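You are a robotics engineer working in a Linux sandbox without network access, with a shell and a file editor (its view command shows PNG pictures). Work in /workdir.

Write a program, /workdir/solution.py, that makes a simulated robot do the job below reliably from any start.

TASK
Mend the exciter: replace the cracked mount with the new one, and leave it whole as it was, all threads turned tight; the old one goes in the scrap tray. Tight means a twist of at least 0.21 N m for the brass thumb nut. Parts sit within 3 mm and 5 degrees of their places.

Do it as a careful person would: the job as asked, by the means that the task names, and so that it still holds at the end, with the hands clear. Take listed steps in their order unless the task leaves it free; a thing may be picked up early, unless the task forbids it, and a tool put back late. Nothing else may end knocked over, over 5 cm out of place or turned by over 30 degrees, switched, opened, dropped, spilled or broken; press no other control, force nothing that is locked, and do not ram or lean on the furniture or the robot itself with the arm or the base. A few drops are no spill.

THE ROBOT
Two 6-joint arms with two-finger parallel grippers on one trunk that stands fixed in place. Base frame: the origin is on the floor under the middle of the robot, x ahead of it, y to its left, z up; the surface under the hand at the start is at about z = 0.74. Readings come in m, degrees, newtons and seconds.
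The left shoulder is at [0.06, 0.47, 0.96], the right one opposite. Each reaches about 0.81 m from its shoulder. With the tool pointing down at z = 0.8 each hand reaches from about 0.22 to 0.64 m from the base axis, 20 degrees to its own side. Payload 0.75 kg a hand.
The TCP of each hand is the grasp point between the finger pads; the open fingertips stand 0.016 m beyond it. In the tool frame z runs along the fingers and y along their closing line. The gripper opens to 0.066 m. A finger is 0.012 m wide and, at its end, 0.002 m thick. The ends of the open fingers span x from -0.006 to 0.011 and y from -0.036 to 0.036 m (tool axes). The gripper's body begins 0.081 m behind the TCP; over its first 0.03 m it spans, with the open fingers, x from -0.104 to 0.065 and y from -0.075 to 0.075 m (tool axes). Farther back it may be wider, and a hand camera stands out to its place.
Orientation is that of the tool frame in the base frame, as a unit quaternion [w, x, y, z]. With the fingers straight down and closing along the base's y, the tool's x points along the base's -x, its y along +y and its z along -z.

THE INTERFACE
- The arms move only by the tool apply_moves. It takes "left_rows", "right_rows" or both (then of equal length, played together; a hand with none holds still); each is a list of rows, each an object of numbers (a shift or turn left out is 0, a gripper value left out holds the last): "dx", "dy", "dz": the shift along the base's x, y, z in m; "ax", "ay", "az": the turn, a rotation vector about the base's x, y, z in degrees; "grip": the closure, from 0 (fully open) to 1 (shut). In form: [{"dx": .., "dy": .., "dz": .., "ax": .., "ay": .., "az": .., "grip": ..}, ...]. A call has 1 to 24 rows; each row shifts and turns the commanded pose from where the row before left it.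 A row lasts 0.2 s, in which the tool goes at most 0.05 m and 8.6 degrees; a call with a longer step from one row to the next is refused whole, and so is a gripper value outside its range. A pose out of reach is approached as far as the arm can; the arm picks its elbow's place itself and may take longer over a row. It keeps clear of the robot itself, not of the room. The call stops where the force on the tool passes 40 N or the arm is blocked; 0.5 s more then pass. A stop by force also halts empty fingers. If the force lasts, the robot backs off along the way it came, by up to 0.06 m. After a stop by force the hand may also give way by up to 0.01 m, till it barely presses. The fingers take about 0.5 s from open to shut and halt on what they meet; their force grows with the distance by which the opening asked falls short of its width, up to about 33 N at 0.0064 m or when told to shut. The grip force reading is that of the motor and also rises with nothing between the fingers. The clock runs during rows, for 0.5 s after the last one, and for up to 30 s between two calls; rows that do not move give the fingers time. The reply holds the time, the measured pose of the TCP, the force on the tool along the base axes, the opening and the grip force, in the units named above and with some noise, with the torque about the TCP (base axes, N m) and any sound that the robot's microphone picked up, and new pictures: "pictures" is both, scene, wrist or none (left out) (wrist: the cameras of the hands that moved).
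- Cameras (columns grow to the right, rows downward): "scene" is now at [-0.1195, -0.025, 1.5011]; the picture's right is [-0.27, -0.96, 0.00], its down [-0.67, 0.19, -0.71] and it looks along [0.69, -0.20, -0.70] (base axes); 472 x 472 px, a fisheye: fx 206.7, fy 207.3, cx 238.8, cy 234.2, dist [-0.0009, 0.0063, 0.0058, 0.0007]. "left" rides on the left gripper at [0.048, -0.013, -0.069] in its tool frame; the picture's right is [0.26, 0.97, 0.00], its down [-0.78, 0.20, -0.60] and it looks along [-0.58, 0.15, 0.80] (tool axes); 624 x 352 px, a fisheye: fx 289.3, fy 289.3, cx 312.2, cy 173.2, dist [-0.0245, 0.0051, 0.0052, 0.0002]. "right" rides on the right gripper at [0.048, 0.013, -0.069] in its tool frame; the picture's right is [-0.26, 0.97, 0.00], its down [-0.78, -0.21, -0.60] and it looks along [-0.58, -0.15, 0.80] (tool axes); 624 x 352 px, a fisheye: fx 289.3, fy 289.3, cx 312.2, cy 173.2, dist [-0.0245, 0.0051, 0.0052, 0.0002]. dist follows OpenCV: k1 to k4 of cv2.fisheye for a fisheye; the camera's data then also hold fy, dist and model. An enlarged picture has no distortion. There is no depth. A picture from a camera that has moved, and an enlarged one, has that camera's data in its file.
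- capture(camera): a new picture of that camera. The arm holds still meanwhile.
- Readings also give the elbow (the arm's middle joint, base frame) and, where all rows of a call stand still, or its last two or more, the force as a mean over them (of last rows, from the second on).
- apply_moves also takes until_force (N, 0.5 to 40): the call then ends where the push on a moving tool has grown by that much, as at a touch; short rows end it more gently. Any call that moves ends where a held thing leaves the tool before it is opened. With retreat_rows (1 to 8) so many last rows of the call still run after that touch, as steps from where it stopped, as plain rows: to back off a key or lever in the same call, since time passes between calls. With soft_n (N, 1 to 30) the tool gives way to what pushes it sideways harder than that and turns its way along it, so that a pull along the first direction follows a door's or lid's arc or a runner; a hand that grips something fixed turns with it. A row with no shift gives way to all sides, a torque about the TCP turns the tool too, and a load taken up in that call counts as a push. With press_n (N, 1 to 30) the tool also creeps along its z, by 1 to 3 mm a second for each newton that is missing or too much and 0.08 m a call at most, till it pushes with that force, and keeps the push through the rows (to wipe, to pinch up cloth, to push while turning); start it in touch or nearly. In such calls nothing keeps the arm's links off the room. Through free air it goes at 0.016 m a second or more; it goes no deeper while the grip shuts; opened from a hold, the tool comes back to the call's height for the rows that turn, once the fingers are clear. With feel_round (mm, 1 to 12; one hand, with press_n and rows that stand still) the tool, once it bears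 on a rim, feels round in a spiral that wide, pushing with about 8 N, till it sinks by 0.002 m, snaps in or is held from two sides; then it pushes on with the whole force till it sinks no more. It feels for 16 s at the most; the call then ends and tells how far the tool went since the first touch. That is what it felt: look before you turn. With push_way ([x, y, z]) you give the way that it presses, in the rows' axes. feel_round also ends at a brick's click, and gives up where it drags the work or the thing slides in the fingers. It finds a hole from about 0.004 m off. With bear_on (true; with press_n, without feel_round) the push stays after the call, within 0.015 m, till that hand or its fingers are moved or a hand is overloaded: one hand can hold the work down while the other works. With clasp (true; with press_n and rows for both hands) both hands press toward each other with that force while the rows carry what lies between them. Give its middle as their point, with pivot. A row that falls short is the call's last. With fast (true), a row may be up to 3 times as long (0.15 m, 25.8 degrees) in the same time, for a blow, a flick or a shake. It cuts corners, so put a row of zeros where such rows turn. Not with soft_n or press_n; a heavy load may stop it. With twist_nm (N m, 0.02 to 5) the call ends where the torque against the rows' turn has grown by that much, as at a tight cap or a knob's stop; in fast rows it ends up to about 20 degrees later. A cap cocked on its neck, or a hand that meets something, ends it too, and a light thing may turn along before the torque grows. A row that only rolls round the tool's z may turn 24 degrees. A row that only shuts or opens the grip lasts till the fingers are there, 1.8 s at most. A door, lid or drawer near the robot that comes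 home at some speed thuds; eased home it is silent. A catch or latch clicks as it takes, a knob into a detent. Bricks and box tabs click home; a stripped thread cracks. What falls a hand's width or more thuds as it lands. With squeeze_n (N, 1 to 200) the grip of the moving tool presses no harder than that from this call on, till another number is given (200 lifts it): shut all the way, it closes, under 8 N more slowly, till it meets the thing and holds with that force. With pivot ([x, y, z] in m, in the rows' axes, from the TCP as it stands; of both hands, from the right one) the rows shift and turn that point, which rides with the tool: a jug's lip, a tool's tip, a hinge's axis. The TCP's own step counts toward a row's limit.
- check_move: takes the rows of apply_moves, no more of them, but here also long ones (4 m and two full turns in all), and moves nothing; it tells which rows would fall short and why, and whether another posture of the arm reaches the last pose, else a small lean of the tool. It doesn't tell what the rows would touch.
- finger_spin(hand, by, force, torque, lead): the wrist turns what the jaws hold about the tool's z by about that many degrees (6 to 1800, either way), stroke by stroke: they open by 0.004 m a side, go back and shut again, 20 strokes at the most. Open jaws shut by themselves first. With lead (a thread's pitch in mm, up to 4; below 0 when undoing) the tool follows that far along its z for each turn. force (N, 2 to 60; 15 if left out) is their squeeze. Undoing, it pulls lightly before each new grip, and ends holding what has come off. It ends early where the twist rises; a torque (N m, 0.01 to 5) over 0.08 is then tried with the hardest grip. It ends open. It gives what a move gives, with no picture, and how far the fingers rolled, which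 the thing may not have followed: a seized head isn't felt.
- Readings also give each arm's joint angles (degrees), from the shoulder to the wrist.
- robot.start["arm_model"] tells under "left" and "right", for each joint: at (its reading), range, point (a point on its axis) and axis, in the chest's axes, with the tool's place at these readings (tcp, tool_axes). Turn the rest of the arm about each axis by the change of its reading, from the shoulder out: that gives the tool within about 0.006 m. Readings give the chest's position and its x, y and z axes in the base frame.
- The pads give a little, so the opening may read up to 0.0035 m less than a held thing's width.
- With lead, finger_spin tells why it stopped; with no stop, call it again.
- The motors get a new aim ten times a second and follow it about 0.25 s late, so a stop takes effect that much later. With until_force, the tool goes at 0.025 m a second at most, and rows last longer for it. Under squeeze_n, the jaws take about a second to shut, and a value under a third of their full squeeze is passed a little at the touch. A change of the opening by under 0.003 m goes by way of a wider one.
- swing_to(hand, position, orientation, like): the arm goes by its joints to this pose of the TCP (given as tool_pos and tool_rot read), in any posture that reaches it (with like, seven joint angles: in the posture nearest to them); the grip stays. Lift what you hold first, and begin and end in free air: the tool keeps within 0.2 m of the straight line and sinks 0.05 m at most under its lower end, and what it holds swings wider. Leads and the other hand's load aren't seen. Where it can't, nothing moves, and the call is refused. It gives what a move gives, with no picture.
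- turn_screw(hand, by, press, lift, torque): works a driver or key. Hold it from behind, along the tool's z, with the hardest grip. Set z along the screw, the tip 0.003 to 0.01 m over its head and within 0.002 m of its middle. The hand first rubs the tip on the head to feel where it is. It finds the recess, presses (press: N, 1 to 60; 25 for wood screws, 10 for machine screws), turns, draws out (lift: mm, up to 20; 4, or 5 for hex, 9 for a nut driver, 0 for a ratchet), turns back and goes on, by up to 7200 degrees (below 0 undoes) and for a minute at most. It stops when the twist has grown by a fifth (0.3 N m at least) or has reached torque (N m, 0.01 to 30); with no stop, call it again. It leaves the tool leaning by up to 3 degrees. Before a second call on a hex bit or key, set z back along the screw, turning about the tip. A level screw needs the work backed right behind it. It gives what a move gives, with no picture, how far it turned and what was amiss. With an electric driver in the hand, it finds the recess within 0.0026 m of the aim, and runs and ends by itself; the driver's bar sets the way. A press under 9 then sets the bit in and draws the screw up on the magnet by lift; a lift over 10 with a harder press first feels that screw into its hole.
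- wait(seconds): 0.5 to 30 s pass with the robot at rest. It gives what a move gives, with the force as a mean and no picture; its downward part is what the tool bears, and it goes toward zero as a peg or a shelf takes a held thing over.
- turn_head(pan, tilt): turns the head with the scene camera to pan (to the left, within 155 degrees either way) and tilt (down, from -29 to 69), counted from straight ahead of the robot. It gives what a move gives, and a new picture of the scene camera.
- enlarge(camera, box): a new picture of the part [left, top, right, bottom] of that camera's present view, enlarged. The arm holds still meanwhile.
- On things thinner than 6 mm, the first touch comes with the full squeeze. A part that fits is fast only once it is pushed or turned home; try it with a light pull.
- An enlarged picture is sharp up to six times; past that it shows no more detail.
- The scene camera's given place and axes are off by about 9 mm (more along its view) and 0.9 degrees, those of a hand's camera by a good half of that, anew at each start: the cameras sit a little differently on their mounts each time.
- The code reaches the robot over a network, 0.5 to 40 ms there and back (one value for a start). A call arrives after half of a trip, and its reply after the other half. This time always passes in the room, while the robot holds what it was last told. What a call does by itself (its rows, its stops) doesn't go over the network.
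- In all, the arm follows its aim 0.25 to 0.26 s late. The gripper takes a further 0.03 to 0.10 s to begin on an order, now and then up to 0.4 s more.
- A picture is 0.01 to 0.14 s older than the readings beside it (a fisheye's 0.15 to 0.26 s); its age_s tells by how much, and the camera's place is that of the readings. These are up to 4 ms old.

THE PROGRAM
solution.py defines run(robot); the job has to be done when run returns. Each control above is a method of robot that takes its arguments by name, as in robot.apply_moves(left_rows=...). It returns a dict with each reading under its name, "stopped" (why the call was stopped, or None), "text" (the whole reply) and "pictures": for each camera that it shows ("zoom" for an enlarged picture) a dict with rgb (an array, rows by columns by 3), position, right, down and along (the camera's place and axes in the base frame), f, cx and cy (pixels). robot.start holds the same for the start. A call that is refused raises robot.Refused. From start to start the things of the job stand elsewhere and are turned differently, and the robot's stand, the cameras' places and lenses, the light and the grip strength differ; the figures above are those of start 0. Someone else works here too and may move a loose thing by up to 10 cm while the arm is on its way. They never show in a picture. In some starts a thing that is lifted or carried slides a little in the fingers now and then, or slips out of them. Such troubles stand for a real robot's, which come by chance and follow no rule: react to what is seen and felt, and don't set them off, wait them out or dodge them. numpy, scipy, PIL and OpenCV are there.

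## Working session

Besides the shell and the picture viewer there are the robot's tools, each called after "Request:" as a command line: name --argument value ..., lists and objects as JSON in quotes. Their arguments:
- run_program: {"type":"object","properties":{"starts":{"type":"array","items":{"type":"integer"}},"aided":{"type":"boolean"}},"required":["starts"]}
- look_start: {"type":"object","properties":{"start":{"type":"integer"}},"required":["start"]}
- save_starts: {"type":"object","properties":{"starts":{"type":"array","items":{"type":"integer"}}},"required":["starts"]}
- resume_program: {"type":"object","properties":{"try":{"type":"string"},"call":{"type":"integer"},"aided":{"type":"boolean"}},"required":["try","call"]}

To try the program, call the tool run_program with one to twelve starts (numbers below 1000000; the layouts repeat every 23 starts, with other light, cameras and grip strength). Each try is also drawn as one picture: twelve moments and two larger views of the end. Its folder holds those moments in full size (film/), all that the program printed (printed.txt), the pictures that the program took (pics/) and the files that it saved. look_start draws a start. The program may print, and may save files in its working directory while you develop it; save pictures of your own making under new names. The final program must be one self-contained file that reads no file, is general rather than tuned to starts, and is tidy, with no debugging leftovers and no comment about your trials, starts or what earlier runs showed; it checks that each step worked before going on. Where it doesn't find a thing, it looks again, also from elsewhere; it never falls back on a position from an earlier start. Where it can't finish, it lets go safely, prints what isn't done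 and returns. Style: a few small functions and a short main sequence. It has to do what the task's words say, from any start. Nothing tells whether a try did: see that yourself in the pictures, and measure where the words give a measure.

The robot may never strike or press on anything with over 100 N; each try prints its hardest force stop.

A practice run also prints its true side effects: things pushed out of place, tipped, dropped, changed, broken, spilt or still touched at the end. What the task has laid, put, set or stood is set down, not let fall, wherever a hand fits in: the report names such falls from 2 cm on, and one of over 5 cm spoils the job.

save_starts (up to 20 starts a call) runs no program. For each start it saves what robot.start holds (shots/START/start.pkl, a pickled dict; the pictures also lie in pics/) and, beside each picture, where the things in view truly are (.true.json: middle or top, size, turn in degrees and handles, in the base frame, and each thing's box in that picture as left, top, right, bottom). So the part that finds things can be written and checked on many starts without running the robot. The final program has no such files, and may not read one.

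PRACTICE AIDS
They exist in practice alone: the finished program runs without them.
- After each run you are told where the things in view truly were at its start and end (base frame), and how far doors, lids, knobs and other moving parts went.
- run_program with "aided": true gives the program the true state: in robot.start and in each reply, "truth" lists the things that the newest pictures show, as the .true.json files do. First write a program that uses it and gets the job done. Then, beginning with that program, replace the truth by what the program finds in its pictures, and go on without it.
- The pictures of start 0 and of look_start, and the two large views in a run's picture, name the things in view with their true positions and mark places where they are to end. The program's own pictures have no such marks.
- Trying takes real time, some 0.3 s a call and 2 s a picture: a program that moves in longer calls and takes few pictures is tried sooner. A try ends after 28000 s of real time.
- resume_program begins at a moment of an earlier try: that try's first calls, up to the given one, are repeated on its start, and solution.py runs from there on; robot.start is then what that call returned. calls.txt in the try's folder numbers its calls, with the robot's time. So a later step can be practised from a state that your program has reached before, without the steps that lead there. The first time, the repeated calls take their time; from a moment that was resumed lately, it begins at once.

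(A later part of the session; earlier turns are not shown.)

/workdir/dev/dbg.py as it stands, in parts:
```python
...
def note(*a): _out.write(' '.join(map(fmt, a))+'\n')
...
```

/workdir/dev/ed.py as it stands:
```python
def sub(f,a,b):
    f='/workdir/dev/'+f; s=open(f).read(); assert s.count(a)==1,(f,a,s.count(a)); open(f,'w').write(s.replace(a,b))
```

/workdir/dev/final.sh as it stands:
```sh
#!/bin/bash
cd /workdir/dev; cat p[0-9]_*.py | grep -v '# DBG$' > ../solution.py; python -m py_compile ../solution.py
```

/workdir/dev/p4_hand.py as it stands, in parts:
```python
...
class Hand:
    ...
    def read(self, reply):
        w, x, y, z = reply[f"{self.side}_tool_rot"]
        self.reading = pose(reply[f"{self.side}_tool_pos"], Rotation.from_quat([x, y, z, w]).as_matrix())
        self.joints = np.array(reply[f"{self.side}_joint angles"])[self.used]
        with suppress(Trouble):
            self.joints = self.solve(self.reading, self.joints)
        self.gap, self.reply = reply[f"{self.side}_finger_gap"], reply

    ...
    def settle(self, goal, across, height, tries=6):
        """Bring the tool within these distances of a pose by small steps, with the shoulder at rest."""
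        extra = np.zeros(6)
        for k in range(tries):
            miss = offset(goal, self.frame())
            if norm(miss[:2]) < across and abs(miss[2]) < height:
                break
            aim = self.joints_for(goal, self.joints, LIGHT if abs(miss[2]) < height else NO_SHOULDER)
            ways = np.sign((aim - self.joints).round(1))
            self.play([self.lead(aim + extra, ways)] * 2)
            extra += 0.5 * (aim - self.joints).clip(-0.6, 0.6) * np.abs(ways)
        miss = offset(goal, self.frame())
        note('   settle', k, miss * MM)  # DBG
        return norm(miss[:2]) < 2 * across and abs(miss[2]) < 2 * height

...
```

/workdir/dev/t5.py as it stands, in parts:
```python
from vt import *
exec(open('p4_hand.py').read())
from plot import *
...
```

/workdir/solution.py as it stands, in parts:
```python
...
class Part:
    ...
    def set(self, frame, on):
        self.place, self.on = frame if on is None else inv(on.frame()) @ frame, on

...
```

```bash
cd /workdir/dev && cat p5_scene.py
```

```text
# ---------------------------------------------------------------- what lies where

BOARD_TOP = 0.752
FLAT = np.array([0.003, 0.003, 0.0003, 0.05, 0.05, 1])
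HELD = np.array([0.002, 0.002, 0.002, 3, 3, 1])
UPRIGHT = np.array([0.0004, 0.0004, 0.002, 0.3, 0.3, 0.1])
LOOSE = np.array([0.004, 0.004, 0.004, 6, 6, 3])
CLEAR = 0.11
FAIR, SURE = 0.25, 0.4


def grid(centre, reach, step):
    xs, ys = (np.arange(-r, r + 1e-6, step) for r in reach)
    return np.array([(centre[0] + x, centre[1] + y, 0) for x in xs for y in ys])


def attitudes(part):
    """The ways in which a thing may have come to rest on the level z = 0."""
    if part.kind not in ROUND:
        return [pose(axes=turn([0, 0, heading])) for heading in range(-90, 90, 2)]
    tilts = [(0, 0), *[(25, heading) for heading in range(0, 360, 45)]]
    tilts += [(90, heading) for heading in range(0, 360 if part.kind == "nut" else 180, 15)]
    tilts += [(180, 0)] * (part.kind == "nut")
    frames = [pose(axes=turn([0, 0, heading]) @ turn([0, tilt, 0])) for tilt, heading in tilts]
    return [landed(part, frame, np.zeros(3)) for frame in frames]


def fallen(part, frame):
    return part.kind in ROUND and tilt_of(frame) > 45


def foot(part, frame):
    """The point under a part's middle, as low as the part reaches."""
    return np.r_[carry(frame, [0, 0, ROUND.get(part.kind, 0) / 2])[:2], part.corners(frame)[:, 2].min()]


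def landed(part, frame, point):
    """The frame, shifted so that the part rests on a point."""
    return pose(point - foot(part, frame)) @ frame


def settled(part, frame, point):
    """How a part comes to lie on a point when it is let go as the frame is tilted: on its foot, side or head."""
    tilt = 90 * np.searchsorted([50, 110], tilt_of(frame))
    heading = heading_of(frame[:2, 2 if tilt else 0])
    return landed(part, pose(axes=turn([0, 0, heading]) @ turn([0, tilt, 0])), point)


def blueness(view, points):
    pixels = view.project(carry(inv(view.pose), points))
    return -np.median(view.sample(view.lab, pixels[None])[..., 2])


def side_blueness(view, mount):
    facing = heading_of(view.pose[:3, 3] - mount.frame()[:3, 3])
    side = [turn([0, 0, facing + a]) @ [0.018, 0, z] for a in range(-50, 51, 10) for z in (0.004, 0.008, 0.012)]
    return blueness(view, mount.frame()[:3, 3] + np.array(side))


def levelled(frame, height):
    return pose([*frame[:2, 3], height], turn([0, 0, heading_of(frame[:3, 0])]))


class Scene:
    """The two hands and the things on the bench, in the frame that the exciter's bed had at the start."""

    def __init__(self, robot):
        self.robot, self.head, self.wide = robot, pose((0, 0, -BOARD_TOP)), None
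        self.hands = [Hand(robot, side, self.head) for side in STUDS]
        self.board, self.bed = Part("board", pose()), Part("bed", pose())
        self.platform = Part("platform", pose((0, 0, SEATS["platform"])), self.bed)
        self.mounts, self.bushes, self.nuts = (
            [Part(f"{side} {kind}", pose((0, y, SEATS[kind])), self.bed) for side, y in STUDS.items()]
            for kind in ("mount", "bush", "nut"))
        self.studs, self.tray, self.spare = Part("studs", pose(), self.bed), Part("tray", None), Part("new mount", None)
        self.parts = [self.board, self.bed, self.studs, self.platform, *self.mounts, *self.bushes, *self.nuts]
        self.missing, self.cracked = {}, None

    def lose(self, part, view=None):
        """Note that a part has to be sought, first in this picture. Gives the trouble to raise."""
        self.missing[part] = view
        return Trouble(f"the {part.name} is not where it was")

    def on_bed(self, point):
        return carry(self.bed.frame(), point)

    def studs_for(self, part):
        return [0] if part is self.platform else STUDS.values() if part.kind in ROUND else []

    def stud_under(self, part):
        """Where across the bed a part sits on the studs, or None."""
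        *across, height = carry(inv(self.bed.frame()), part.frame()[:3, 3])
        seats = [y for y in self.studs_for(part) if norm(np.subtract(across, [0, y])) < 0.012]
        return seats[0] if seats and height < STUD_TOP - 0.002 else None

    def others(self, *parts):
        return [p for p in self.parts if p not in parts and p.on not in parts]

    def group(self, part, *unsure):
        """The shapes of a part and of what it carries, with their places on it."""
        riders = [(SHAPES[p.kind], p.place) for p in self.parts if p.on is part and p not in unsure]
        return [(SHAPES[part.kind], pose()), *riders]

    def held(self, hand):
        return next((part for part in self.parts if part.on is hand), None)

    def hands_for(self, part):
        return [part.on] if isinstance(part.on, Hand) else self.hands

    def nearest(self, point):
        """The hand to use at a point: a busy one, or else the nearer one."""
        return min(self.hands, key=lambda hand: (not self.held(hand), hand.distance(point)))

    def ground(self, points, part):
        """The points, set down on whatever lies under them."""
        points = points * [1, 1, 0]
        heights, under = np.full(len(points), -0.012), self.others(part, self.studs)
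        for level in (0, 0.004, *SEATS.values()):
            heights[np.min([p.distance(points + [0, 0, level - 0.001]) for p in under], 0) < 0] = level
        return points + heights[:, None] * [0, 0, 1]

    def travel(self, hand, goal):
        """Go to a pose over the top of everything. A wide turn leads through the arm's own bearing."""
        part = self.held(hand)
        floor = CLEAR + (TIP[2] if part is None else hand.frame()[2, 3] - part.frame()[2, 3])
        if hand.frame()[2, 3] < floor - 0.01:
            hand.lift(floor - hand.frame()[2, 3])
        hand.sync()
        above = raised(goal, floor - goal[2, 3])
        if norm(offset(goal, hand.frame())[3:]) > 110 and part is not self.platform:
            middle = (hand.frame() + above)[:3, 3] / 2
            hand.move(tool_at(middle, hand.bearing(middle), 15))
        if goal[2, 3] < floor - 0.005:
            hand.move(above)
        hand.move(goal)

    def clear(self, busy=None):
        """Move the empty hands, but for a busy one, out of the way and out of the head's view."""
        for hand in self.hands:
            side = np.sign(STUDS[hand.side])
            rest = hand.base @ tool_at([0.3, 0.4 * side, 1.0], -10 * side, 0)
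            if hand is not busy and not self.held(hand) and norm(offset(rest, hand.frame())[:3]) > 0.03:
                hand.lift(max(0.03, 0.15 - hand.frame()[2, 3]))
                hand.move(rest, pace=0.04)

    def look(self, hand, *unsure, pushed=False):
        """A picture from a hand, placed by the things whose places are known. The bed may have been pushed."""
        view, unsure = hand.picture(), [p for p in self.parts if p in unsure or isinstance(p.on, Hand)]
        if pushed:
            self.locate(view, self.bed, FLAT, *unsure)
        return hand.register(view, [p.thing() for p in self.others(*unsure)], [p.thing() for p in unsure])

    def look_down(self, hand, point, *unsure):
        """A picture of a point from high above it, or from as near as the hand reaches."""
        bearing = hand.bearing(point)
        reach = np.clip(hand.distance(point) - 0.08, 0.3, 0.54)
        self.travel(hand, tool_at(hand.shoulder() * [1, 1, 0] + turn([0, 0, bearing]) @ [reach, 0, 0.16], bearing, 10))
        return self.look(hand, *unsure)

    def use(self, hand):
        """Make room for a hand, which gets its bearings when it is first used."""
        self.clear(hand)
        if hand.camera is None:
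            hand.calibrate()
            for x, y in ((0, 0), (0, 0.08), (0, -0.08), (-0.06, 0), (0.06, 0)):
                if self.look_down(hand, self.on_bed([x, y, 0])).share > 0.5:
                    return hand
            raise Trouble(f"the {hand.side} hand's camera does not show the exciter")
        return hand

    def locate(self, view, part, spread=None, *unsure):
        """Bring a part's place up to date from a picture, unless it is hidden. False if it is not there."""
        if spread is None:
            spread = HELD if isinstance(part.on, Hand) else FLAT if tilt_of(part.frame()) < 5 else LOOSE
        screens = [*view.screens, *[p.thing() for p in [*self.others(part), *unsure]]]
        seen, whole = (len(view.contour([part.thing()], hiding)[0]) for hiding in (screens, []))
        if part.on is None and seen < (70 if part is self.bed else 0.35 * whole):
            note('  hidden', part.name, seen, whole)  # DBG
            return True
        for width in (1, 2.5):
            frame, _, share = view.fit(self.group(part, *unsure), part.frame(), spread * width, screens)
            note('  locate', part.name, offset(frame, part.frame()) * MM, '->', frame[:3, 3] * 1e3, share)  # DBG
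            if share > (0.35 if part.faint else 0.45 if part is self.bed or isinstance(part.on, Hand) else 0.57):
                part.set(frame, part.on)
                part.faint &= share < 0.65
                return True
        return False

    def watch(self, hand, *parts):
        """Look with a hand's camera and make sure that these parts are about where they were."""
        view = self.look(hand, *[part for part in parts if part is not self.bed])
        for part in parts:
            if not self.locate(view, part):
                shot(self, view, 'lost')  # DBG
                raise self.lose(part, view)
        shot(self, view, parts[-1].kind)  # DBG
        return view

    def zoom(self, centre, reach):
        """An enlarged picture of a patch of the bench from the head."""
        corners = [(centre[0] + x, centre[1] + y, z) for x in (-reach[0], reach[0]) for y in (-reach[1], reach[1])
                   for z in (0, 0.05)]
        pixels = self.wide.project(carry(inv(self.head @ self.wide.pose), corners))
        pixels = pixels.clip(0, np.array(self.wide.rgb.shape[1::-1]) - 1).astype(int)
        picture = self.robot.enlarge(camera="scene", box=[*pixels.min(0).tolist(), *pixels.max(0).tolist()])
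        view = View(picture["pictures"]["zoom"])
        view.pose = self.head @ view.pose
        return view

    def survey(self, centre, reach, *unsure):
        """An enlarged picture, placed by the things whose places are known."""
        view = self.zoom(centre, reach)
        frame, _, share = view.fit([p.thing() for p in self.others(*unsure)], pose(), [0.002] * 3 + [0.2] * 3)
        if share > 0.5:
            view.pose = inv(frame) @ view.pose
        return view

    def find_exciter(self):
        """Find the exciter on its board, and count all places from its bed."""
        self.clear()
        for pan in (0, 25, -25):
            self.wide = View(self.robot.turn_head(pan=pan, tilt=50)["pictures"]["scene"])
            centre = turn([0, 0, pan]) @ [0.52, 0, 0]
            view = self.zoom(centre, (0.2, 0.48))
            field, shifts = view.unexplained([], 2), grid((0, 0), (0.2, 0.4), 0.007)
            frames = [pose(centre, turn([0, 0, heading])) for heading in range(-90, 90, 10)]
            frame = max((view.scan(field, self.group(self.bed), f, shifts) for f in frames), key=first)[1]
            frame, _, share = view.fit([p.thing() for p in self.parts], frame, [0.008, 0.008, 0.01, 1, 1, 4])
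            note('exciter', frame[:3, 3] * 1e3, share)  # DBG
            if share > 0.6:
                eye = view.pose[:3, 3]
                level = pose(eye, turn(np.degrees(np.cross(frame[:3, 2], [0, 0, 1])))) @ pose(-eye) @ frame
                for hand in self.hands:
                    hand.base = inv(level) @ self.head
                self.head = inv(frame) @ self.head
                return
        self.wide = None
        raise Trouble("the exciter is not to be seen")

    def guesses(self, view, part, centre, reach):
        """Scored frames for a part in a patch of a picture: every attitude, at each of the likeliest spots."""
        known, scale = [p.thing() for p in self.others(part)], view.focal[0] / norm(view.pose[:3, 3] - centre)
        coarse, fine = (view.unexplained(known + view.screens, max(scale * blur, 0.8)) for blur in (0.002, 0.0006))
        places = self.ground(grid(centre, reach, 0.003), part)
        free = np.min([p.distance(places + [0, 0, 0.008]) for p in self.others(part)], 0) > 0.005
        stacked = [(0, y, z) for y in self.studs_for(part) for z in np.arange(SEATS["mount"], STUD_TOP + 0.002, 0.003)]
        places = np.vstack([places[free], *map(self.on_bed, stacked)])
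        places = places[(np.abs(places - centre)[:, :2] < np.add(reach, 0.002)).all(1)]
        group, frames, nearby = self.group(part), attitudes(part), grid((0, 0), (0.012, 0.012), 0.001)
        scores = np.max([view.scores(coarse, group, pose(centre) @ f, places - centre) for f in frames[::3]], 0)
        for _ in range(4):
            spot = places[scores.argmax()]
            scores[norm(places - spot, axis=1) < 0.02] = 0
            yield from (view.scan(fine, group, pose(spot) @ frame, nearby) for frame in frames)

    def seek(self, view, part, centre, reach):
        """The match for a part that explains most edges in a patch of a picture: how good it is, and its frame."""
        known, group, matches = [p.thing() for p in self.others(part)] + view.screens, self.group(part), []
        for score, guess in sorted(self.guesses(view, part, centre, reach), key=first)[-6:]:
            frame, _, share = view.fit(group, guess, LOOSE / 2, known)
            if not 8 < tilt_of(frame) < 172:
                level = self.ground(foot(part, frame)[None], part)[0]
                flat = levelled(frame, frame[2, 3]) @ pose(axes=turn([180 * (tilt_of(frame) > 90), 0, 0]))
                if abs(foot(part, flat)[2] - level[2]) < 0.005:
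                    flat = landed(part, flat, level)
                frame, _, share = view.fit(group, flat, FLAT, known)
            things = [(solids, frame @ place) for solids, place in group]
            seen, whole = (len(view.contour(things, screens)[0]) for screens in (known, []))
            note('  seek', part.name, score, share, frame[:3, 3] * 1e3, tilt_of(frame), heading_of(frame[:2, 2]), seen, whole)  # DBG
            matches.append((score * share * seen, score * share * seen / (whole + 1), frame))
        return max(matches, key=first)[1:]

    def way_up(self, view, part, frame):
        """A bush is the same at both ends. The new mount has its grey face on top."""
        if part.kind not in ("bush", "mount"):
            return frame
        ends = [frame, frame @ pose((0, 0, ROUND[part.kind]), turn([180, 0, 0]))]
        sight = view.pose[:3, 3] - frame[:3, 3]
        far, near = sorted(ends, key=lambda end: end[:3, 2] @ sight)
        if part is self.spare and near[:3, 2] @ sight > 0.25 * norm(sight):
            ring = [turn([0, 0, angle]) @ [0.011, 0, ROUND["mount"]] for angle in range(0, 360, 15)]
            note('  face', blueness(view, carry(near, ring)))  # DBG
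            return far if blueness(view, carry(near, ring)) > 14 else near
        return min(ends, key=tilt_of)

    def views(self, part):
        """Pictures in which to seek a part: round its last place and all over the board, from the head and a hand."""
        patches = [np.array([x, y, 0]) for x, y in ((0, 0.24), (0, -0.24), (0, 0), (-0.2, 0.15), (-0.2, -0.15))]
        if part.place is not None:
            patches.insert(0, part.frame()[:3, 3] * [1, 1, 0])
        if self.missing.get(part):
            yield self.missing[part], patches[0], (0.04, 0.04)
        for centre in patches:
            self.clear()
            yield self.survey(centre, (0.19, 0.17), part), centre, (0.17, 0.15)
        around = grid(patches[0], (0.05, 0.06), 0.1)
        for centre in [patches[0], *around, *grid((0.03, 0), (0.06, 0.24), 0.12)]:
            yield self.look_down(self.use(self.nearest(centre)), centre, part), centre, (0.08, 0.1)

    def find(self, part):
        """Seek a part until it shows, with a second look from a hand where the match is only fair.

        One that has fallen over, or turns up where it was lost, only shows faintly there.
        """
        for view, centre, reach in self.views(part):
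            match, frame = self.seek(view, part, centre, reach)
            if FAIR < match < SURE:
                shot(self, view, 'fair')  # DBG
                centre = frame[:3, 3] * [1, 1, 0]
                view = self.look_down(self.use(self.nearest(centre)), centre, part)
                match, frame = self.seek(view, part, centre, (0.07, 0.07))
            if match > FAIR:
                again = part.place is not None and norm(offset(frame, part.frame())[:2]) < 0.008
                part.faint = again or fallen(part, frame)
                frame = self.way_up(view, part, frame)
                part.set(frame, None)
                if self.stud_under(part) is not None:
                    part.place, part.on = pose((0, self.stud_under(part), frame[2, 3])), self.bed
                self.parts += [part] * (part not in self.parts)
                self.missing.pop(part, None)
                shot(self, view, 'found')  # DBG
                return
            shot(self, view, 'sought')  # DBG
        raise Trouble(f"the {part.name} is not to be seen")

    def check(self, part):
        """See from the head whether a large thing has been moved."""
        centre = part.frame()[:3, 3] * [1, 1, 0]
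        self.clear()
        match, frame = self.seek(self.survey(centre, (0.17, 0.24), part), part, centre, (0.11, 0.11))
        note('check', part.name, match, offset(frame, part.frame()) * MM)  # DBG
        if match > SURE:
            part.set(frame, None)

    def find_cracked(self):
        """Find the one of the two mounts whose rubber is not the sound blue, with the head or else with a hand."""
        middle = self.on_bed([0, 0, 0])
        self.clear()
        for hand in (None, self.nearest(middle)):
            view = self.look_down(self.use(hand), middle) if hand else self.survey(middle, (0.08, 0.14))
            blues = [side_blueness(view, mount) for mount in self.mounts]
            note('blue', np.array(blues)); shot(self, view, 'mounts')  # DBG
            if np.ptp(blues) > 15:
                self.cracked = self.mounts[np.argmin(blues)]
                return
        raise Trouble("the cracked mount cannot be told from the sound one")
```

```bash
cd /workdir/dev && cat p6_plan.py
```

```text
# ---------------------------------------------------------------- where to put things and how to hold them

GRIP_HEIGHT = {"nut": 0.005, "bush": 0.005, "mount": 0.013, "platform": 0.024}
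WIDTH = {"nut": 0.03, "bush": 0.03, "mount": 0.04, "platform": 0.042}
ROOM = 0.014
LEANS, BANK = np.linspace(-38, 44, 13), 13
# The tilts at which a part may be let go, and what they cost.
ASLANT = [4, 8, 25, 45, 55, 105, 115], [0, 3, 3, 10, 38, 42, 80]
Hold = namedtuple("Hold", "cost heading lean")
Plan = namedtuple("Plan", "cost hand width take put rest", defaults=[None] * 5)


def grip_point(part, frame):
    """Where the fingertips go: on a part that has fallen over, just under its widest place."""
    if not fallen(part, frame):
        return carry(frame, [0, 0, GRIP_HEIGHT[part.kind]])
    widest = carry(frame, [0, 0, 0.0095 if part.kind == "nut" else ROUND[part.kind] / 2])
    return np.r_[widest[:2], max(widest[2] - 0.004, part.corners(frame)[:, 2].min() + 0.0055)]


def hold_at(hand, part, point, heading, lean):
    """The tool's pose on a part. On the platform it banks round the motor toward the robot, to save reach."""
    bank = turn([0, 0, heading]) @ [BANK * np.sign(STUDS[hand.side]) * (part.kind == "platform"), 0, 0]
    middle = point + [0, 0, 0.01]
    return pose(middle, turn(bank)) @ pose(-middle) @ tool_at(point, heading, lean)


def excess(value, limit, scale):
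    return (np.maximum(value - limit, 0) / scale) ** 2


def crowding(things, points):
    """What it costs that the hand comes near to things, or low beside the board, where others may stand."""
    gaps = np.array([thing.distance(points).min() for thing in things])
    beside = (np.abs(points[:, 1]) > 0.36) & (points[:, 2] < 0.06)
    return np.sum(excess(0.012, gaps, 0.004) + excess(0.0015, gaps, 0.00025)) + 8 * beside.any()


def stance(scene, hand, part, width, point, lean, headings):
    """The best hold at a point with a lean, from these headings or from any: in easy reach and clear of things."""
    points, bearing, options = hand_points(width + ROOM), hand.bearing(point), []
    reach, span = 0.535 if part.kind == "platform" else 0.56, 90 if fallen(part, part.frame()) else 60
    near = [thing for thing in scene.others(part) if thing.distance(point[None])[0] < 0.25]
    for heading in headings or bearing + np.arange(-span, span + 1, 15):
        tool, swing = hold_at(hand, part, point, heading, lean), abs((heading - bearing + 180) % 360 - 180)
        _, bend, roll = hand.slopes(tool)
        stretch = hand.stretch(raised(tool, max(0.03, CLEAR - point[2])))
        cost = abs(lean - 18) / 10 + (swing / 45) ** 2 + excess(swing, 110, 3) + excess(25, bend, 4)
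        cost += excess(roll, 80, 4) + excess(stretch, reach, 0.007) + excess(stretch, 0.592, 0.0005)
        cost += excess(carry(tool, [0, 0, -0.2])[0], 0.15, 0.02) + excess(hand.distance(point), 0.655, 0.005)
        options.append(Hold(cost + (crowding(near, carry(tool, points)) if cost < 500 else 0), heading, lean))
    return min(options)


def holds(hand, part, start, end):
    """The ways to hold a part: its width in the fingers, the choices of headings to take it, and those to put it.

    A part on its side can be held across its rim or from face to face.
    """
    width, axis = WIDTH[part.kind], heading_of(start[:2, 2])
    if part.kind == "platform":
        take, put = (heading_of(frame[:3, 0]) - 90 * np.sign(STUDS[hand.side]) for frame in (start, end))
        return [(width, [[take]], [put])]
    if not 8 < tilt_of(start) < 172:
        return [(width, [None], None)]
    faces = [(ROUND[part.kind], [[axis - 90, axis + 90]], None)]
    return [(width, [[axis], [axis + 180]], None)] + faces * int(75 < tilt_of(start) < 105)


def plan(scene, part, start, end):
    """The best way for one hand to carry a part from one frame to another.

    The hand rights a tilted part by changing its lean. Where it cannot lean so far, the part needs another go.
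    """
    plans, tilted = [Plan(1e9)], part.kind in ROUND and tilt_of(start) > 8
    leans = LEANS if tilted else range(10, 36, 5)
    points = grip_point(part, start), grip_point(part, raised(end, 0.007 * fallen(part, start)))
    for hand in [hand for hand in scene.hands_for(part) if hand.distance(np.array(points)).max() < 0.72]:
        for width, choices, headings in holds(hand, part, start, end):
            takes = [stance(scene, hand, part, width, points[0], lean, each) for each in choices for lean in leans]
            puts = [stance(scene, hand, part, width, points[1], lean, headings) for lean in leans]
            for take, put in product(takes, puts) if tilted else zip(takes, puts):
                tools = [hold_at(hand, part, point, *hold[1:]) for point, hold in zip(points, (take, put))]
                rest = tools[1] @ inv(tools[0]) @ start if tilted else end
                cost = take.cost + put.cost + np.interp(tilt_of(rest), *ASLANT)
                if part.kind == "platform":
                    rise = hand.slopes(tools[1])[0] - hand.slopes(tools[0])[0]
                    cost += excess(rise, -1, 0.8) if end[2, 3] > SEATS["platform"] else excess(rise, 0, 1.6)
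                plans.append(Plan(cost, hand, width, take, put, rest))
    return min(plans, key=first)


def free_places(scene, part, taken):
    """Grids of places with their cost: on the board, away from its front edge, and for a mount on the bare bed."""
    places, long = grid((0.03, 0), (0.11, 0.3), 0.01), part.kind == "platform"
    outline = [(x, y, 0) for x in (-0.026, 0.026) for y in np.linspace(-0.1, 0.1, 6)] if long else [(0, 0, 0)]
    room, obstacles = 0.08 if fallen(part, part.frame()) else 0.035, scene.others(part, scene.board) + taken
    for heading in range(-75, 76, 15) if long else [0]:
        cost = 10 * norm(places - part.frame()[:3, 3], axis=1) + abs(heading) / 45 + excess(-0.03, places[:, 0], 0.015)
        for corner in outline:
            points = places + turn([0, 0, heading]) @ corner
            gaps = np.min([p.distance(points + [0, 0, 0.008]) for p in obstacles], 0) - (0 if long else 0.025)
            barred = (gaps < 0.008) | (scene.board.distance(points) > 0.012) | (scene.tray.distance(points) < 0.008)
            cost += excess(room, gaps, 0.02 if long else 0.015) + 100 * barred
        yield heading, places, cost
    if part.kind == "mount" and tilt_of(part.frame()) < 8 and scene.stud_under(scene.platform) is None:
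        places = scene.on_bed(grid((-0.01, 0), (0.01, 0.02), 0.01) + [0, 0, SEATS["mount"]])
        yield 0, places, np.ones(len(places))


def reach_costs(scene, part, heading, places):
    """What places cost in reach: for either hand, for both, and close to either.

    The platform has to go along the arc that the hand sweeps with its shoulder at rest.
    """
    if part.kind == "platform":
        wrists = [(hand, [-0.045, 0.075 * np.sign(STUDS[hand.side]), 0]) for hand in scene.hands_for(part)]
        return [((hand.distance(places + turn([0, 0, heading]) @ wrist) + 0.035
                  - hand.distance(scene.on_bed(wrist))) / 0.008) ** 2 for hand, wrist in wrists]
    distances = np.array([hand.distance(places) for hand in scene.hands_for(part)])
    if part.on in scene.hands or fallen(part, part.frame()):
        return [cost for limit in (0.42, 0.47, 0.52, 0.56) for cost in excess(distances, limit, 0.012)]
    return [*excess(distances, 0.58, 0.02), excess(distances, 0.62, 0.02).sum(0), *excess(distances, 0.46, 0.02)]


def journey(scene, part, place, onward):
    """The cost of carrying a part to a place, of standing it up there if it is left lying, and of carrying it on."""
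    way = plan(scene, part, part.frame(), place)
    left = settled(part, way.rest, place[:3, 3]) if way.hand else place
    again = plan(scene, part, left, place).cost if fallen(part, left) else 0
    return way.cost + again + plan(scene, part, place, onward).cost


def parking(scene, part, onward, taken=()):
    """A free place on the board from where a part can later be carried on to a frame."""
    options = []
    for heading, places, cost in free_places(scene, part, list(taken)):
        for total in cost + np.array(reach_costs(scene, part, heading, places)):
            if total.min() < 100:
                place = pose(places[total.argmin()], turn([0, 0, heading]))
                options.append((cost[total.argmin()] + journey(scene, part, place, onward), place))
    cost, place = min(options, key=first, default=(1e9, None))
    if cost > 1000:
        raise Trouble(f"there is no place within reach for the {part.name}")
    note('SPOT', part.name, cost, place[:2, 3] * 1e3, heading_of(place[:2, 0]))  # DBG
    return Part(part.name, place)
```

```bash
cd /workdir/dev && cat p7_work.py
```

```text
# ---------------------------------------------------------------- carrying

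FIRM, GENTLE = 200, 9


def reach_for(scene, hand, part, width, goal):
    """Lower the open fingers round a part, to the pose that goal() gives once it has been seen from close by."""
    hand.width = width
    hand.grip(width + ROOM, squeeze_n=FIRM)
    above = 0.038 if part.kind == "platform" else 0.032 if fallen(part, part.frame()) else 0.018
    scene.travel(hand, raised(goal(), above) @ pose((0, 0, -0.03)))
    scene.watch(hand, part.on or part)
    hand.move(raised(goal(), above))
    scene.watch(hand, part.on or part)
    hand.settle(goal(), 0.002, 1)
    hand.move(goal(), pace=0.008)
    hand.settle(goal(), 0.0012, 0.002)
    st(hand, 'at')  # DBG


def squeeze_for(scene, part):
    """A small part binds on its stud unless the fingers let it find its own way."""
    return GENTLE if part.kind in ROUND and scene.stud_under(part) is not None else FIRM


def take(scene, part, end):
    """Pick a part up so that it can be put at a frame. Gives the plan for that."""
    way = plan(scene, part, part.frame(), end)
    note('PLAN', part.name, end[:3, 3] * 1e3, way.cost, way.hand and (way.hand.side, round(way.width * 1e3), *np.round([*way.take[1:], *way.put[1:], tilt_of(way.rest)]).astype(int).tolist()))  # DBG
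    if way.cost > 500:
        raise Trouble(f"the {part.name} is out of reach")
    hand = scene.use(way.hand)
    reach_for(scene, hand, part, way.width,
              lambda: hold_at(hand, part, grip_point(part, part.frame()), way.take.heading, way.take.lean))
    hand.play([0, hand.order, hand.order], squeeze_n=squeeze_for(scene, part))
    st(hand, 'shut')  # DBG
    if not hand.grips():
        raise scene.lose(part)
    part.set(part.frame(), hand)
    part.gripped, part.aslant = part.place, way.put.lean if tilt_of(way.rest) > 6 else None
    hand.load = LOAD.copy() if part.kind == "platform" else None
    hand.move(raised(hand.frame(), CLEAR - part.frame()[2, 3]), pace=0.012)
    hand.play([hand.order], squeeze_n=FIRM)
    st(hand, 'lifted')  # DBG
    scene.watch(hand, part)
    if part.frame()[2, 3] < STUD_TOP + 0.004:
        raise Trouble(f"the {part.name} does not come up")
    return way


def holding(part, frame, heading):
    """The tool's pose that holds a part at a frame: a round one upright, unless it is to be left aslant."""
    tool = inv(part.place)
    if part.kind == "platform":
        return frame @ tool
    attitude = pose(axes=turn([0, 0, heading + 90 - heading_of(tool[:3, 1])]))
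    if part.aslant is not None:
        attitude = tool_at(np.zeros(3), heading, part.aslant) @ part.place
    return landed(part, attitude, frame[:3, 3]) @ tool


def let_go(hand, part):
    hand.load = None
    hand.relax()
    hand.grip(hand.width + ROOM, squeeze_n=FIRM)
    hand.move(raised(hand.frame(), 0.045 if part.kind == "platform" else 0.035), pace=0.01)


def put(scene, part, place, heading):
    """Set the part in the hand down at a place on the board or in the tray."""
    hand = part.on

    def goal(above):
        return raised(holding(part, place.frame(), heading), above)

    scene.travel(hand, goal(0.06 if place.on else 0.02))
    if place.on:
        scene.watch(hand, place.on, part)
        hand.move(goal(0.02))
    scene.watch(hand, part)
    hand.move(goal(-0.004), pace=0.006, touching=True)
    st(hand, 'down'); note('  part', offset(part.frame(), place.frame())[:3] * 1e3, tilt_of(part.frame()))  # DBG
    if part.corners(part.frame())[:, 2].min() > place.frame()[2, 3] + 0.008:
        raise Trouble(f"the {part.name} does not come down")
    tips, spot = 12 < tilt_of(part.frame()) < 80, np.r_[foot(part, part.frame())[:2], place.frame()[2, 3]]
    part.set(settled(part, part.frame(), spot), None)
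    let_go(hand, part)
    view = scene.look(hand, part)
    shot(scene, view, 'put')  # DBG
    if tips or not scene.locate(view, part):
        scene.lose(part, view)
        scene.find(part)


def shift(scene, part, place):
    put(scene, part, place, take(scene, part, place.frame()).put.heading)


def stand_up(scene, part, onward):
    """Put a part on its foot, if it is not; from its head that takes two goes."""
    for _ in range(6):
        if tilt_of(part.frame()) < 8:
            return
        shift(scene, part, parking(scene, part, onward))
    raise Trouble(f"the {part.name} does not stand up")


def bring(scene, part, end):
    """Where no hand can carry a part to a frame in one go, take it halfway first."""
    for _ in range(2):
        stand_up(scene, part, end)
        if plan(scene, part, part.frame(), end).cost < 25:
            return
        shift(scene, part, parking(scene, part, end))


def over_stud(scene, y, height=STUD_TOP):
    return scene.bed.frame() @ pose((0, y, height))


def take_off(scene, part, y):
    """Lay a part of the exciter aside on the board, leaving room there for the platform."""
    if part.kind == "nut" and part.on is scene.bed:
        unscrew(scene, part)
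    kept = [parking(scene, scene.platform, over_stud(scene, 0))] if part is not scene.platform else []
    shift(scene, part, parking(scene, part, over_stud(scene, y), kept))
    stand_up(scene, part, over_stud(scene, y))


def in_tray(scene, part):
    middle = part.corners(inv(scene.tray.frame()) @ part.frame()).mean(0)
    return (np.abs(middle) < [0.04, 0.05, 0.03]).all()


def scrap(scene):
    part, place = scene.cracked, Part("place", pose((0, 0, 0.004)), scene.tray)
    if tilt_of(part.frame()) < 8 or not in_tray(scene, part):
        bring(scene, part, place.frame())
        shift(scene, part, place)
    if not in_tray(scene, part):
        raise Trouble(f"the {part.name} is not in the tray")
    part.set(part.frame(), scene.tray)


def off_stud(scene, part, y, height):
    """How far a part is from a height on the stud at y."""
    where(scene, part.on, part, y)  # DBG
    return (inv(over_stud(scene, y, height)) @ part.frame())[:3, 3]


def slip_on(scene, part, y, heading):
    """Get the part in the hand over the tip of the stud; the platform's ends go on one after the other.

    The platform hides the studs, so look from aside first. The hand sinks toward its shoulder, so aim a little beyond.
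    """
    hand, long = part.on, part.kind == "platform"
    aim = turn([0, 0, hand.bearing(scene.on_bed([0, y, 0]))]) @ [0.0012, 0, 0]

    def goal(above):
        return pose(aim) @ holding(part, over_stud(scene, y, STUD_TOP + above), heading)

    aside = 0.5 * offset(hand.frame(), goal(0.022)) * long * [1, 1, 0, 1, 1, 1]
    for _ in range(8):
        scene.travel(hand, nudged(goal(0.022), aside))
        scene.watch(hand, scene.bed, part)
        if aside.any():
            hand.move(goal(0.022))
        hand.move(goal(0.006))
        scene.watch(hand, scene.bed, part)
        hand.settle(goal(0.004), 0.0008, 0.003)
        off_stud(scene, part, y, STUD_TOP)  # DBG
        for depth in (0, 0.005) if long else (0,):
            hand.feel(goal(-depth), long)
        scene.watch(hand, scene.bed, part)
        miss = off_stud(scene, part, y, STUD_TOP)
        highest = miss[2] + long * abs(part.frame()[2, 1] * STUDS["left"])
        if highest < -0.0025 and norm(miss[:2]) < 0.0045:
            return
        aim = (aim - 0.6 * miss * [1, 1, 0]).clip(-0.002, 0.002)
    raise Trouble(f"the {part.name} does not go on")


def slide_down(scene, part, y, heading, height):
    """Lower the part in the hand along the stud to a height. Where it catches, feel for the way on."""
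    hand = part.on
    hand.play([hand.order], squeeze_n=squeeze_for(scene, part))
    for _ in range(3):
        hand.move(holding(part, over_stud(scene, y, height - 0.004), heading), pace=0.006, touching=True)
        scene.watch(hand, scene.bed, part)
        left = off_stud(scene, part, y, height)[2]
        if left < 0.004:
            return
        hand.feel(holding(part, over_stud(scene, y, height + left), heading), part.kind == "platform")
    raise Trouble(f"the {part.name} does not go down")


def put_on(scene, part, y):
    """Put a part on the stud at y, or the platform on both."""
    seat = SEATS[part.kind] + THREAD * (part.kind == "nut")
    bring(scene, part, over_stud(scene, y))
    way = take(scene, part, over_stud(scene, y))
    slip_on(scene, part, y, way.put.heading)
    for height in (UNDER_THREAD, seat) if part is scene.platform else (seat,):
        slide_down(scene, part, y, way.put.heading, height)
    part.place, part.on = pose((0, y, seat)), scene.bed
    let_go(way.hand, part)
    if abs(gauge(scene, way.hand, part) - seat) > 0.003:
        raise scene.lose(part)
    if part.kind != "nut":
        part.place = pose((0, y, seat))


def put_on_spare(scene):
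    put_on(scene, scene.spare, list(STUDS.values())[scene.mounts.index(scene.cracked)])


def gauge(scene, hand, part):
    """Measure how high a part sits on its stud."""
    view, y = scene.look(hand, part, pushed=True), scene.stud_under(part)
    scene.locate(view, scene.bed, FLAT, part)
    if not scene.locate(view, part, UPRIGHT) or part.place[2, 3] < SEATS[part.kind] - 0.004:
        shot(scene, view, 'lost')  # DBG
        raise scene.lose(part, view)
    part.place = pose((0, y, part.place[2, 3]))
    note('  GAUGE', part.name, (part.place[2, 3] - SEATS[part.kind]) * 1e3); shot(scene, view, 'gauge')  # DBG
    return part.place[2, 3]


# ---------------------------------------------------------------- the thumb nuts

THREAD = 0.007
SEATING, TIGHT, AMPLE = 0.12, 0.26, 0.33


def nut_pose(scene, hand, nut, swing=0):
    """The hand on a nut, leaning no more than its reach asks."""
    point = over_stud(scene, scene.stud_under(nut), (SEATS["nut"] + nut.place[2, 3]) / 2 + 0.007)[:3, 3]
    low, bearing = point * [1, 1, 0] + [0, 0, 0.07], hand.bearing(point)
    lean = next((lean for lean in range(35) if hand.stretch(tool_at(low, bearing, lean)) < 0.56 + lean / 1500), 35)
    return tool_at(point, bearing + swing, lean) @ pose((0.001, 0, 0))


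def reach_nut(scene, nut):
    hand = scene.use(scene.nearest(nut.frame()[:3, 3]))
    reach_for(scene, hand, nut, WIDTH["nut"], lambda: nut_pose(scene, hand, nut))
    return hand


def wind(hand, goal):
    """Open the fingers and roll them round to a pose."""
    if not hand.synced:
        hand.grip(0.04)
        hand.sync()
    hand.play([0.04, hand.rolled(angles(inv(hand.frame()) @ goal)[2])])


def stroke(hand, goal, degrees, squeeze, pace=22, **stop):
    """Grip a nut and turn it, by pace degrees in a row. False if the turn was cut short."""
    start = goal @ pose(axes=turn([0, 0, -degrees / 2]))
    wind(hand, start)
    hand.settle(start, 0.002, 0.0025)
    turns = np.linspace(0, degrees, int(abs(degrees) / pace) + 2)[1:]
    done = hand.play([0, *map(hand.rolled, turns)], squeeze_n=squeeze, **stop)
    st(hand, '  stroke'); truth(hand)  # DBG
    return done


def spin(scene, hand, nut, way, **options):
    """Run a nut a turn and a half along its thread with a light grip, down or up. False if it has got nowhere."""
    last, goal = nut.place[2, 3], nut_pose(scene, hand, nut)
    span = 100 if tilt_of(goal) > 164 else 72
    free = all(stroke(hand, goal, way * span, 11, **options) for _ in range(round(500 / span)))
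    wind(hand, goal)
    return (last - gauge(scene, hand, nut)) * way > 0.0005 and free


def unscrew(scene, nut):
    hand = reach_nut(scene, nut)
    stroke(hand, nut_pose(scene, hand, nut), -50, FIRM, pace=8)
    for _ in range(14):
        near_end = nut.place[2, 3] > SEATS["nut"] + THREAD - 0.001
        if not spin(scene, hand, nut, -1) and near_end:
            return
    raise Trouble(f"the {nut.name} does not come undone")


def nip(scene, hand, nut):
    """Turn a nut on step by step with the hardest grip, the hand swinging round the stud. Gives the greatest twist.

    The fingers slip over the nut's corners, so the swing is long enough to meet a flat.
    """
    start, twist = nut_pose(scene, hand, nut, 20), 0
    wind(hand, start)
    hand.move(start)
    hand.settle(start, 0.0012, 0.002)
    hand.play([0, hand.order, hand.order], squeeze_n=FIRM)
    st(hand, '  gripped'); truth(hand)  # DBG
    for swing in range(15, -21, -5):
        if twist < AMPLE and hand.grips():
            hand.move(nut_pose(scene, hand, nut, swing), pace=0.008, touching=True)
            twist = max(twist, -hand.reading[:3, 2] @ hand.reply[f"{hand.side}_ft_torque"])
            st(hand, '  nipped %.2f' % (-hand.reading[:3, 2] @ hand.reply[f"{hand.side}_ft_torque"])); truth(hand)  # DBG
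    note('NIP', twist)  # DBG
    hand.grip(WIDTH["nut"] + ROOM)
    return twist


def screw_on(scene, nut, y):
    """Put a nut on, run it down, slowly at the end, and nip it up until the twist is ample, or is twice enough."""
    if scene.stud_under(nut) != y:
        put_on(scene, nut, y)
    hand, twist = reach_nut(scene, nut), 0
    for _ in range(20):
        careful = dict(pace=8, twist_nm=SEATING) if nut.place[2, 3] < SEATS["nut"] + 0.003 else {}
        if spin(scene, hand, nut, 1, **careful) or nut.place[2, 3] > SEATS["nut"] + 0.0015:
            continue
        twist, before = nip(scene, hand, nut), twist
        if twist > AMPLE or min(twist, before) > TIGHT:
            let_go(hand, nut)
            gauge(scene, hand, nut)
            print(f"The {nut.name} is tight: {twist:.2f} N m.")
            return
    raise Trouble(f"the {nut.name} does not get tight")


# ---------------------------------------------------------------- the job

def set_aside(scene, hand, part):
    """Set a part on the board the way it was gripped, as it may have twisted in the fingers, and have it sought."""
    hand.play([hand.order], squeeze_n=squeeze_for(scene, part))
    hand.lift(CLEAR + 0.02 - part.frame()[2, 3])
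    if scene.stud_under(part) is not None:
        raise Trouble(f"the {part.name} does not come up")
    hand.play([hand.order], squeeze_n=FIRM)
    hand.sync()
    with suppress(Trouble):
        for other in [other for other in scene.missing if other is not part]:
            scene.find(other)
    part.place = part.gripped
    place = parking(scene, part, over_stud(scene, 0) if part is scene.platform else part.frame()).frame()
    goal = holding(part, place, plan(scene, part, part.frame(), place).put.heading)
    hand.move(raised(goal, CLEAR + 0.02))
    hand.move(raised(goal, 0.02))
    hand.move(raised(goal, -0.004), pace=0.006, touching=True)
    st(hand, 'aside'); note('  part', offset(part.frame(), place)[:3] * 1e3, tilt_of(part.frame()))  # DBG
    part.set(place, None)
    let_go(hand, part)
    scene.lose(part, scene.look(hand, part))


def nearly_seated(scene, part):
    return scene.stud_under(part) is not None and part.frame()[2, 3] < SEATS[part.kind] + 0.012


def release(scene):
    """Set down what is held, let go of all else and lift the hands."""
    for hand in scene.hands:
        part = scene.held(hand)
        if part and hand.grips() and not nearly_seated(scene, part):
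            set_aside(scene, hand, part)
        elif part:
            part.set(part.frame(), None)
            scene.lose(part)
            hand.load = None
        if hand.frame()[2, 3] < CLEAR + 0.04:
            hand.grip(min(max(hand.gap + 0.01, 0.04), OPEN))
            hand.sync()
            hand.lift(CLEAR + 0.05 - hand.frame()[2, 3])


def give_up(scene):
    """Empty the hands, if need be by lowering what they hold on the spot, and take them away."""
    with suppress(Exception):
        release(scene)
    for hand in filter(scene.held, scene.hands):
        part = scene.held(hand)
        fall = part.frame()[2, 3] - scene.ground(part.frame()[None, :3, 3], part)[0, 2]
        with suppress(Exception):
            hand.sync()
            hand.move(raised(hand.frame(), -fall), pace=0.008, touching=True)
        with suppress(Exception):
            part.set(part.frame(), None)
            let_go(hand, part)
    with suppress(Exception):
        scene.clear()


def recover(scene, failures):
    """Let go and seek what has been lost. A step that keeps failing may mean that the bed or tray has moved."""
    release(scene)
    if failures > 1 and scene.tray in scene.parts:
        scene.check(scene.bed)
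        scene.check(scene.tray)
    for part in list(scene.missing):
        scene.find(part)


def attempt(scene, words, step, *things):
    """Do a step; where it fails, recover and try again."""
    for failures in range(10):
        try:
            if failures:
                recover(scene, failures)
            return step(scene, *things)
        except (Trouble, scene.robot.Refused) as error:
            print(f"Could not {words}: {error}.")
            note('TROUBLE', step.__name__, str(error))  # DBG
    raise Trouble(f"trying to {words} fails again and again")


def steps(scene):
    """The job, step by step: what each one is, its function and what it works on."""
    stacks = list(zip(STUDS.values(), scene.nuts, scene.bushes))
    job = [("find the exciter", Scene.find_exciter)]
    job += [(f"find the {part.name}", Scene.find, part) for part in (scene.tray, scene.spare)]
    job += [(f"take off the {part.name}", take_off, part, y) for y, *stack in stacks[::-1] for part in stack]
    job += [("take off the platform", take_off, scene.platform, 0),
            ("find the cracked mount", Scene.find_cracked),
            ("put the cracked mount in the tray", scrap),
            ("put on the new mount", put_on_spare),
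            ("put on the platform", put_on, scene.platform, 0)]
    for y, nut, bush in stacks:
        job += [(f"put on the {bush.name}", put_on, bush, y), (f"screw on the {nut.name}", screw_on, nut, y)]
    return job + [("take the hands away", Scene.clear)]


def run(robot):
    scene = Scene(robot)
    job = steps(scene)
    try:
        while job:
            attempt(scene, *job[0])
            job.pop(0)
        print("The exciter is mended and the cracked mount is in the tray.")
    except Exception as error:
        give_up(scene)
        print(f"Stopped: {error}. Not done: {'; '.join(map(first, job))}.")
```

```bash
cd /workdir/dev && python - <<'E'
from ed import sub
sub('p4_hand.py', "for k in range(tries):", "for _ in range(tries):")
sub('p4_hand.py', "note('   settle', k, miss * MM)", "note('   settle', _, miss * MM)")
E
./final.sh; python - <<'E'
import ast,builtins
src=open('/workdir/solution.py').read()
t=ast.parse(src)
# unused locals / undefined names / unused top-level names
top=set()
for n in t.body:
    if isinstance(n,(ast.FunctionDef,ast.ClassDef)): top.add(n.name)
    elif isinstance(n,ast.Assign):
        for x in ast.walk(n):
            if isinstance(x,ast.Name) and isinstance(x.ctx,ast.Store): top.add(x.id)
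    elif isinstance(n,(ast.Import,ast.ImportFrom)):
        for a in n.names: top.add(a.asname or a.name)
loads={x.id for x in ast.walk(t) if isinstance(x,ast.Name) and isinstance(x.ctx,ast.Load)}
attrs={x.attr for x in ast.walk(t) if isinstance(x,ast.Attribute) and isinstance(x.ctx,ast.Load)}
print('unused top', top-loads-attrs)
for f in ast.walk(t):
    if isinstance(f,ast.FunctionDef):
        st={x.id for x in ast.walk(f) if isinstance(x,ast.Name) and isinstance(x.ctx,ast.Store)}|{a.arg for x in ast.walk(f) if isinstance(x,ast.arguments) for a in x.args+([x.vararg] if x.vararg else [])+([x.kwarg] if x.kwarg else [])+x.kwonlyargs}|{x.name for x in ast.walk(f) if isinstance(x,(ast.FunctionDef,ast.ExceptHandler)) and x is not f and x.name}
        ld={x.id for x in ast.walk(f) if isinstance(x,ast.Name) and isinstance(x.ctx,ast.Load)}
        if st-ld-{'_','self'}: print(f.name,'unused',st-ld-{'_','self'})
        und=ld-st-top-set(dir(builtins))
        if und: print(f.name,'undefined?',und)
        if f.name not in loads|attrs and not f.name.startswith('__'): print('unused fn',f.name)
E
```

```text
unused top {'run'}
unused fn run
goal undefined? {'heading', 'place', 'part'}
goal undefined? {'scene', 'heading', 'aim', 'part'}
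```

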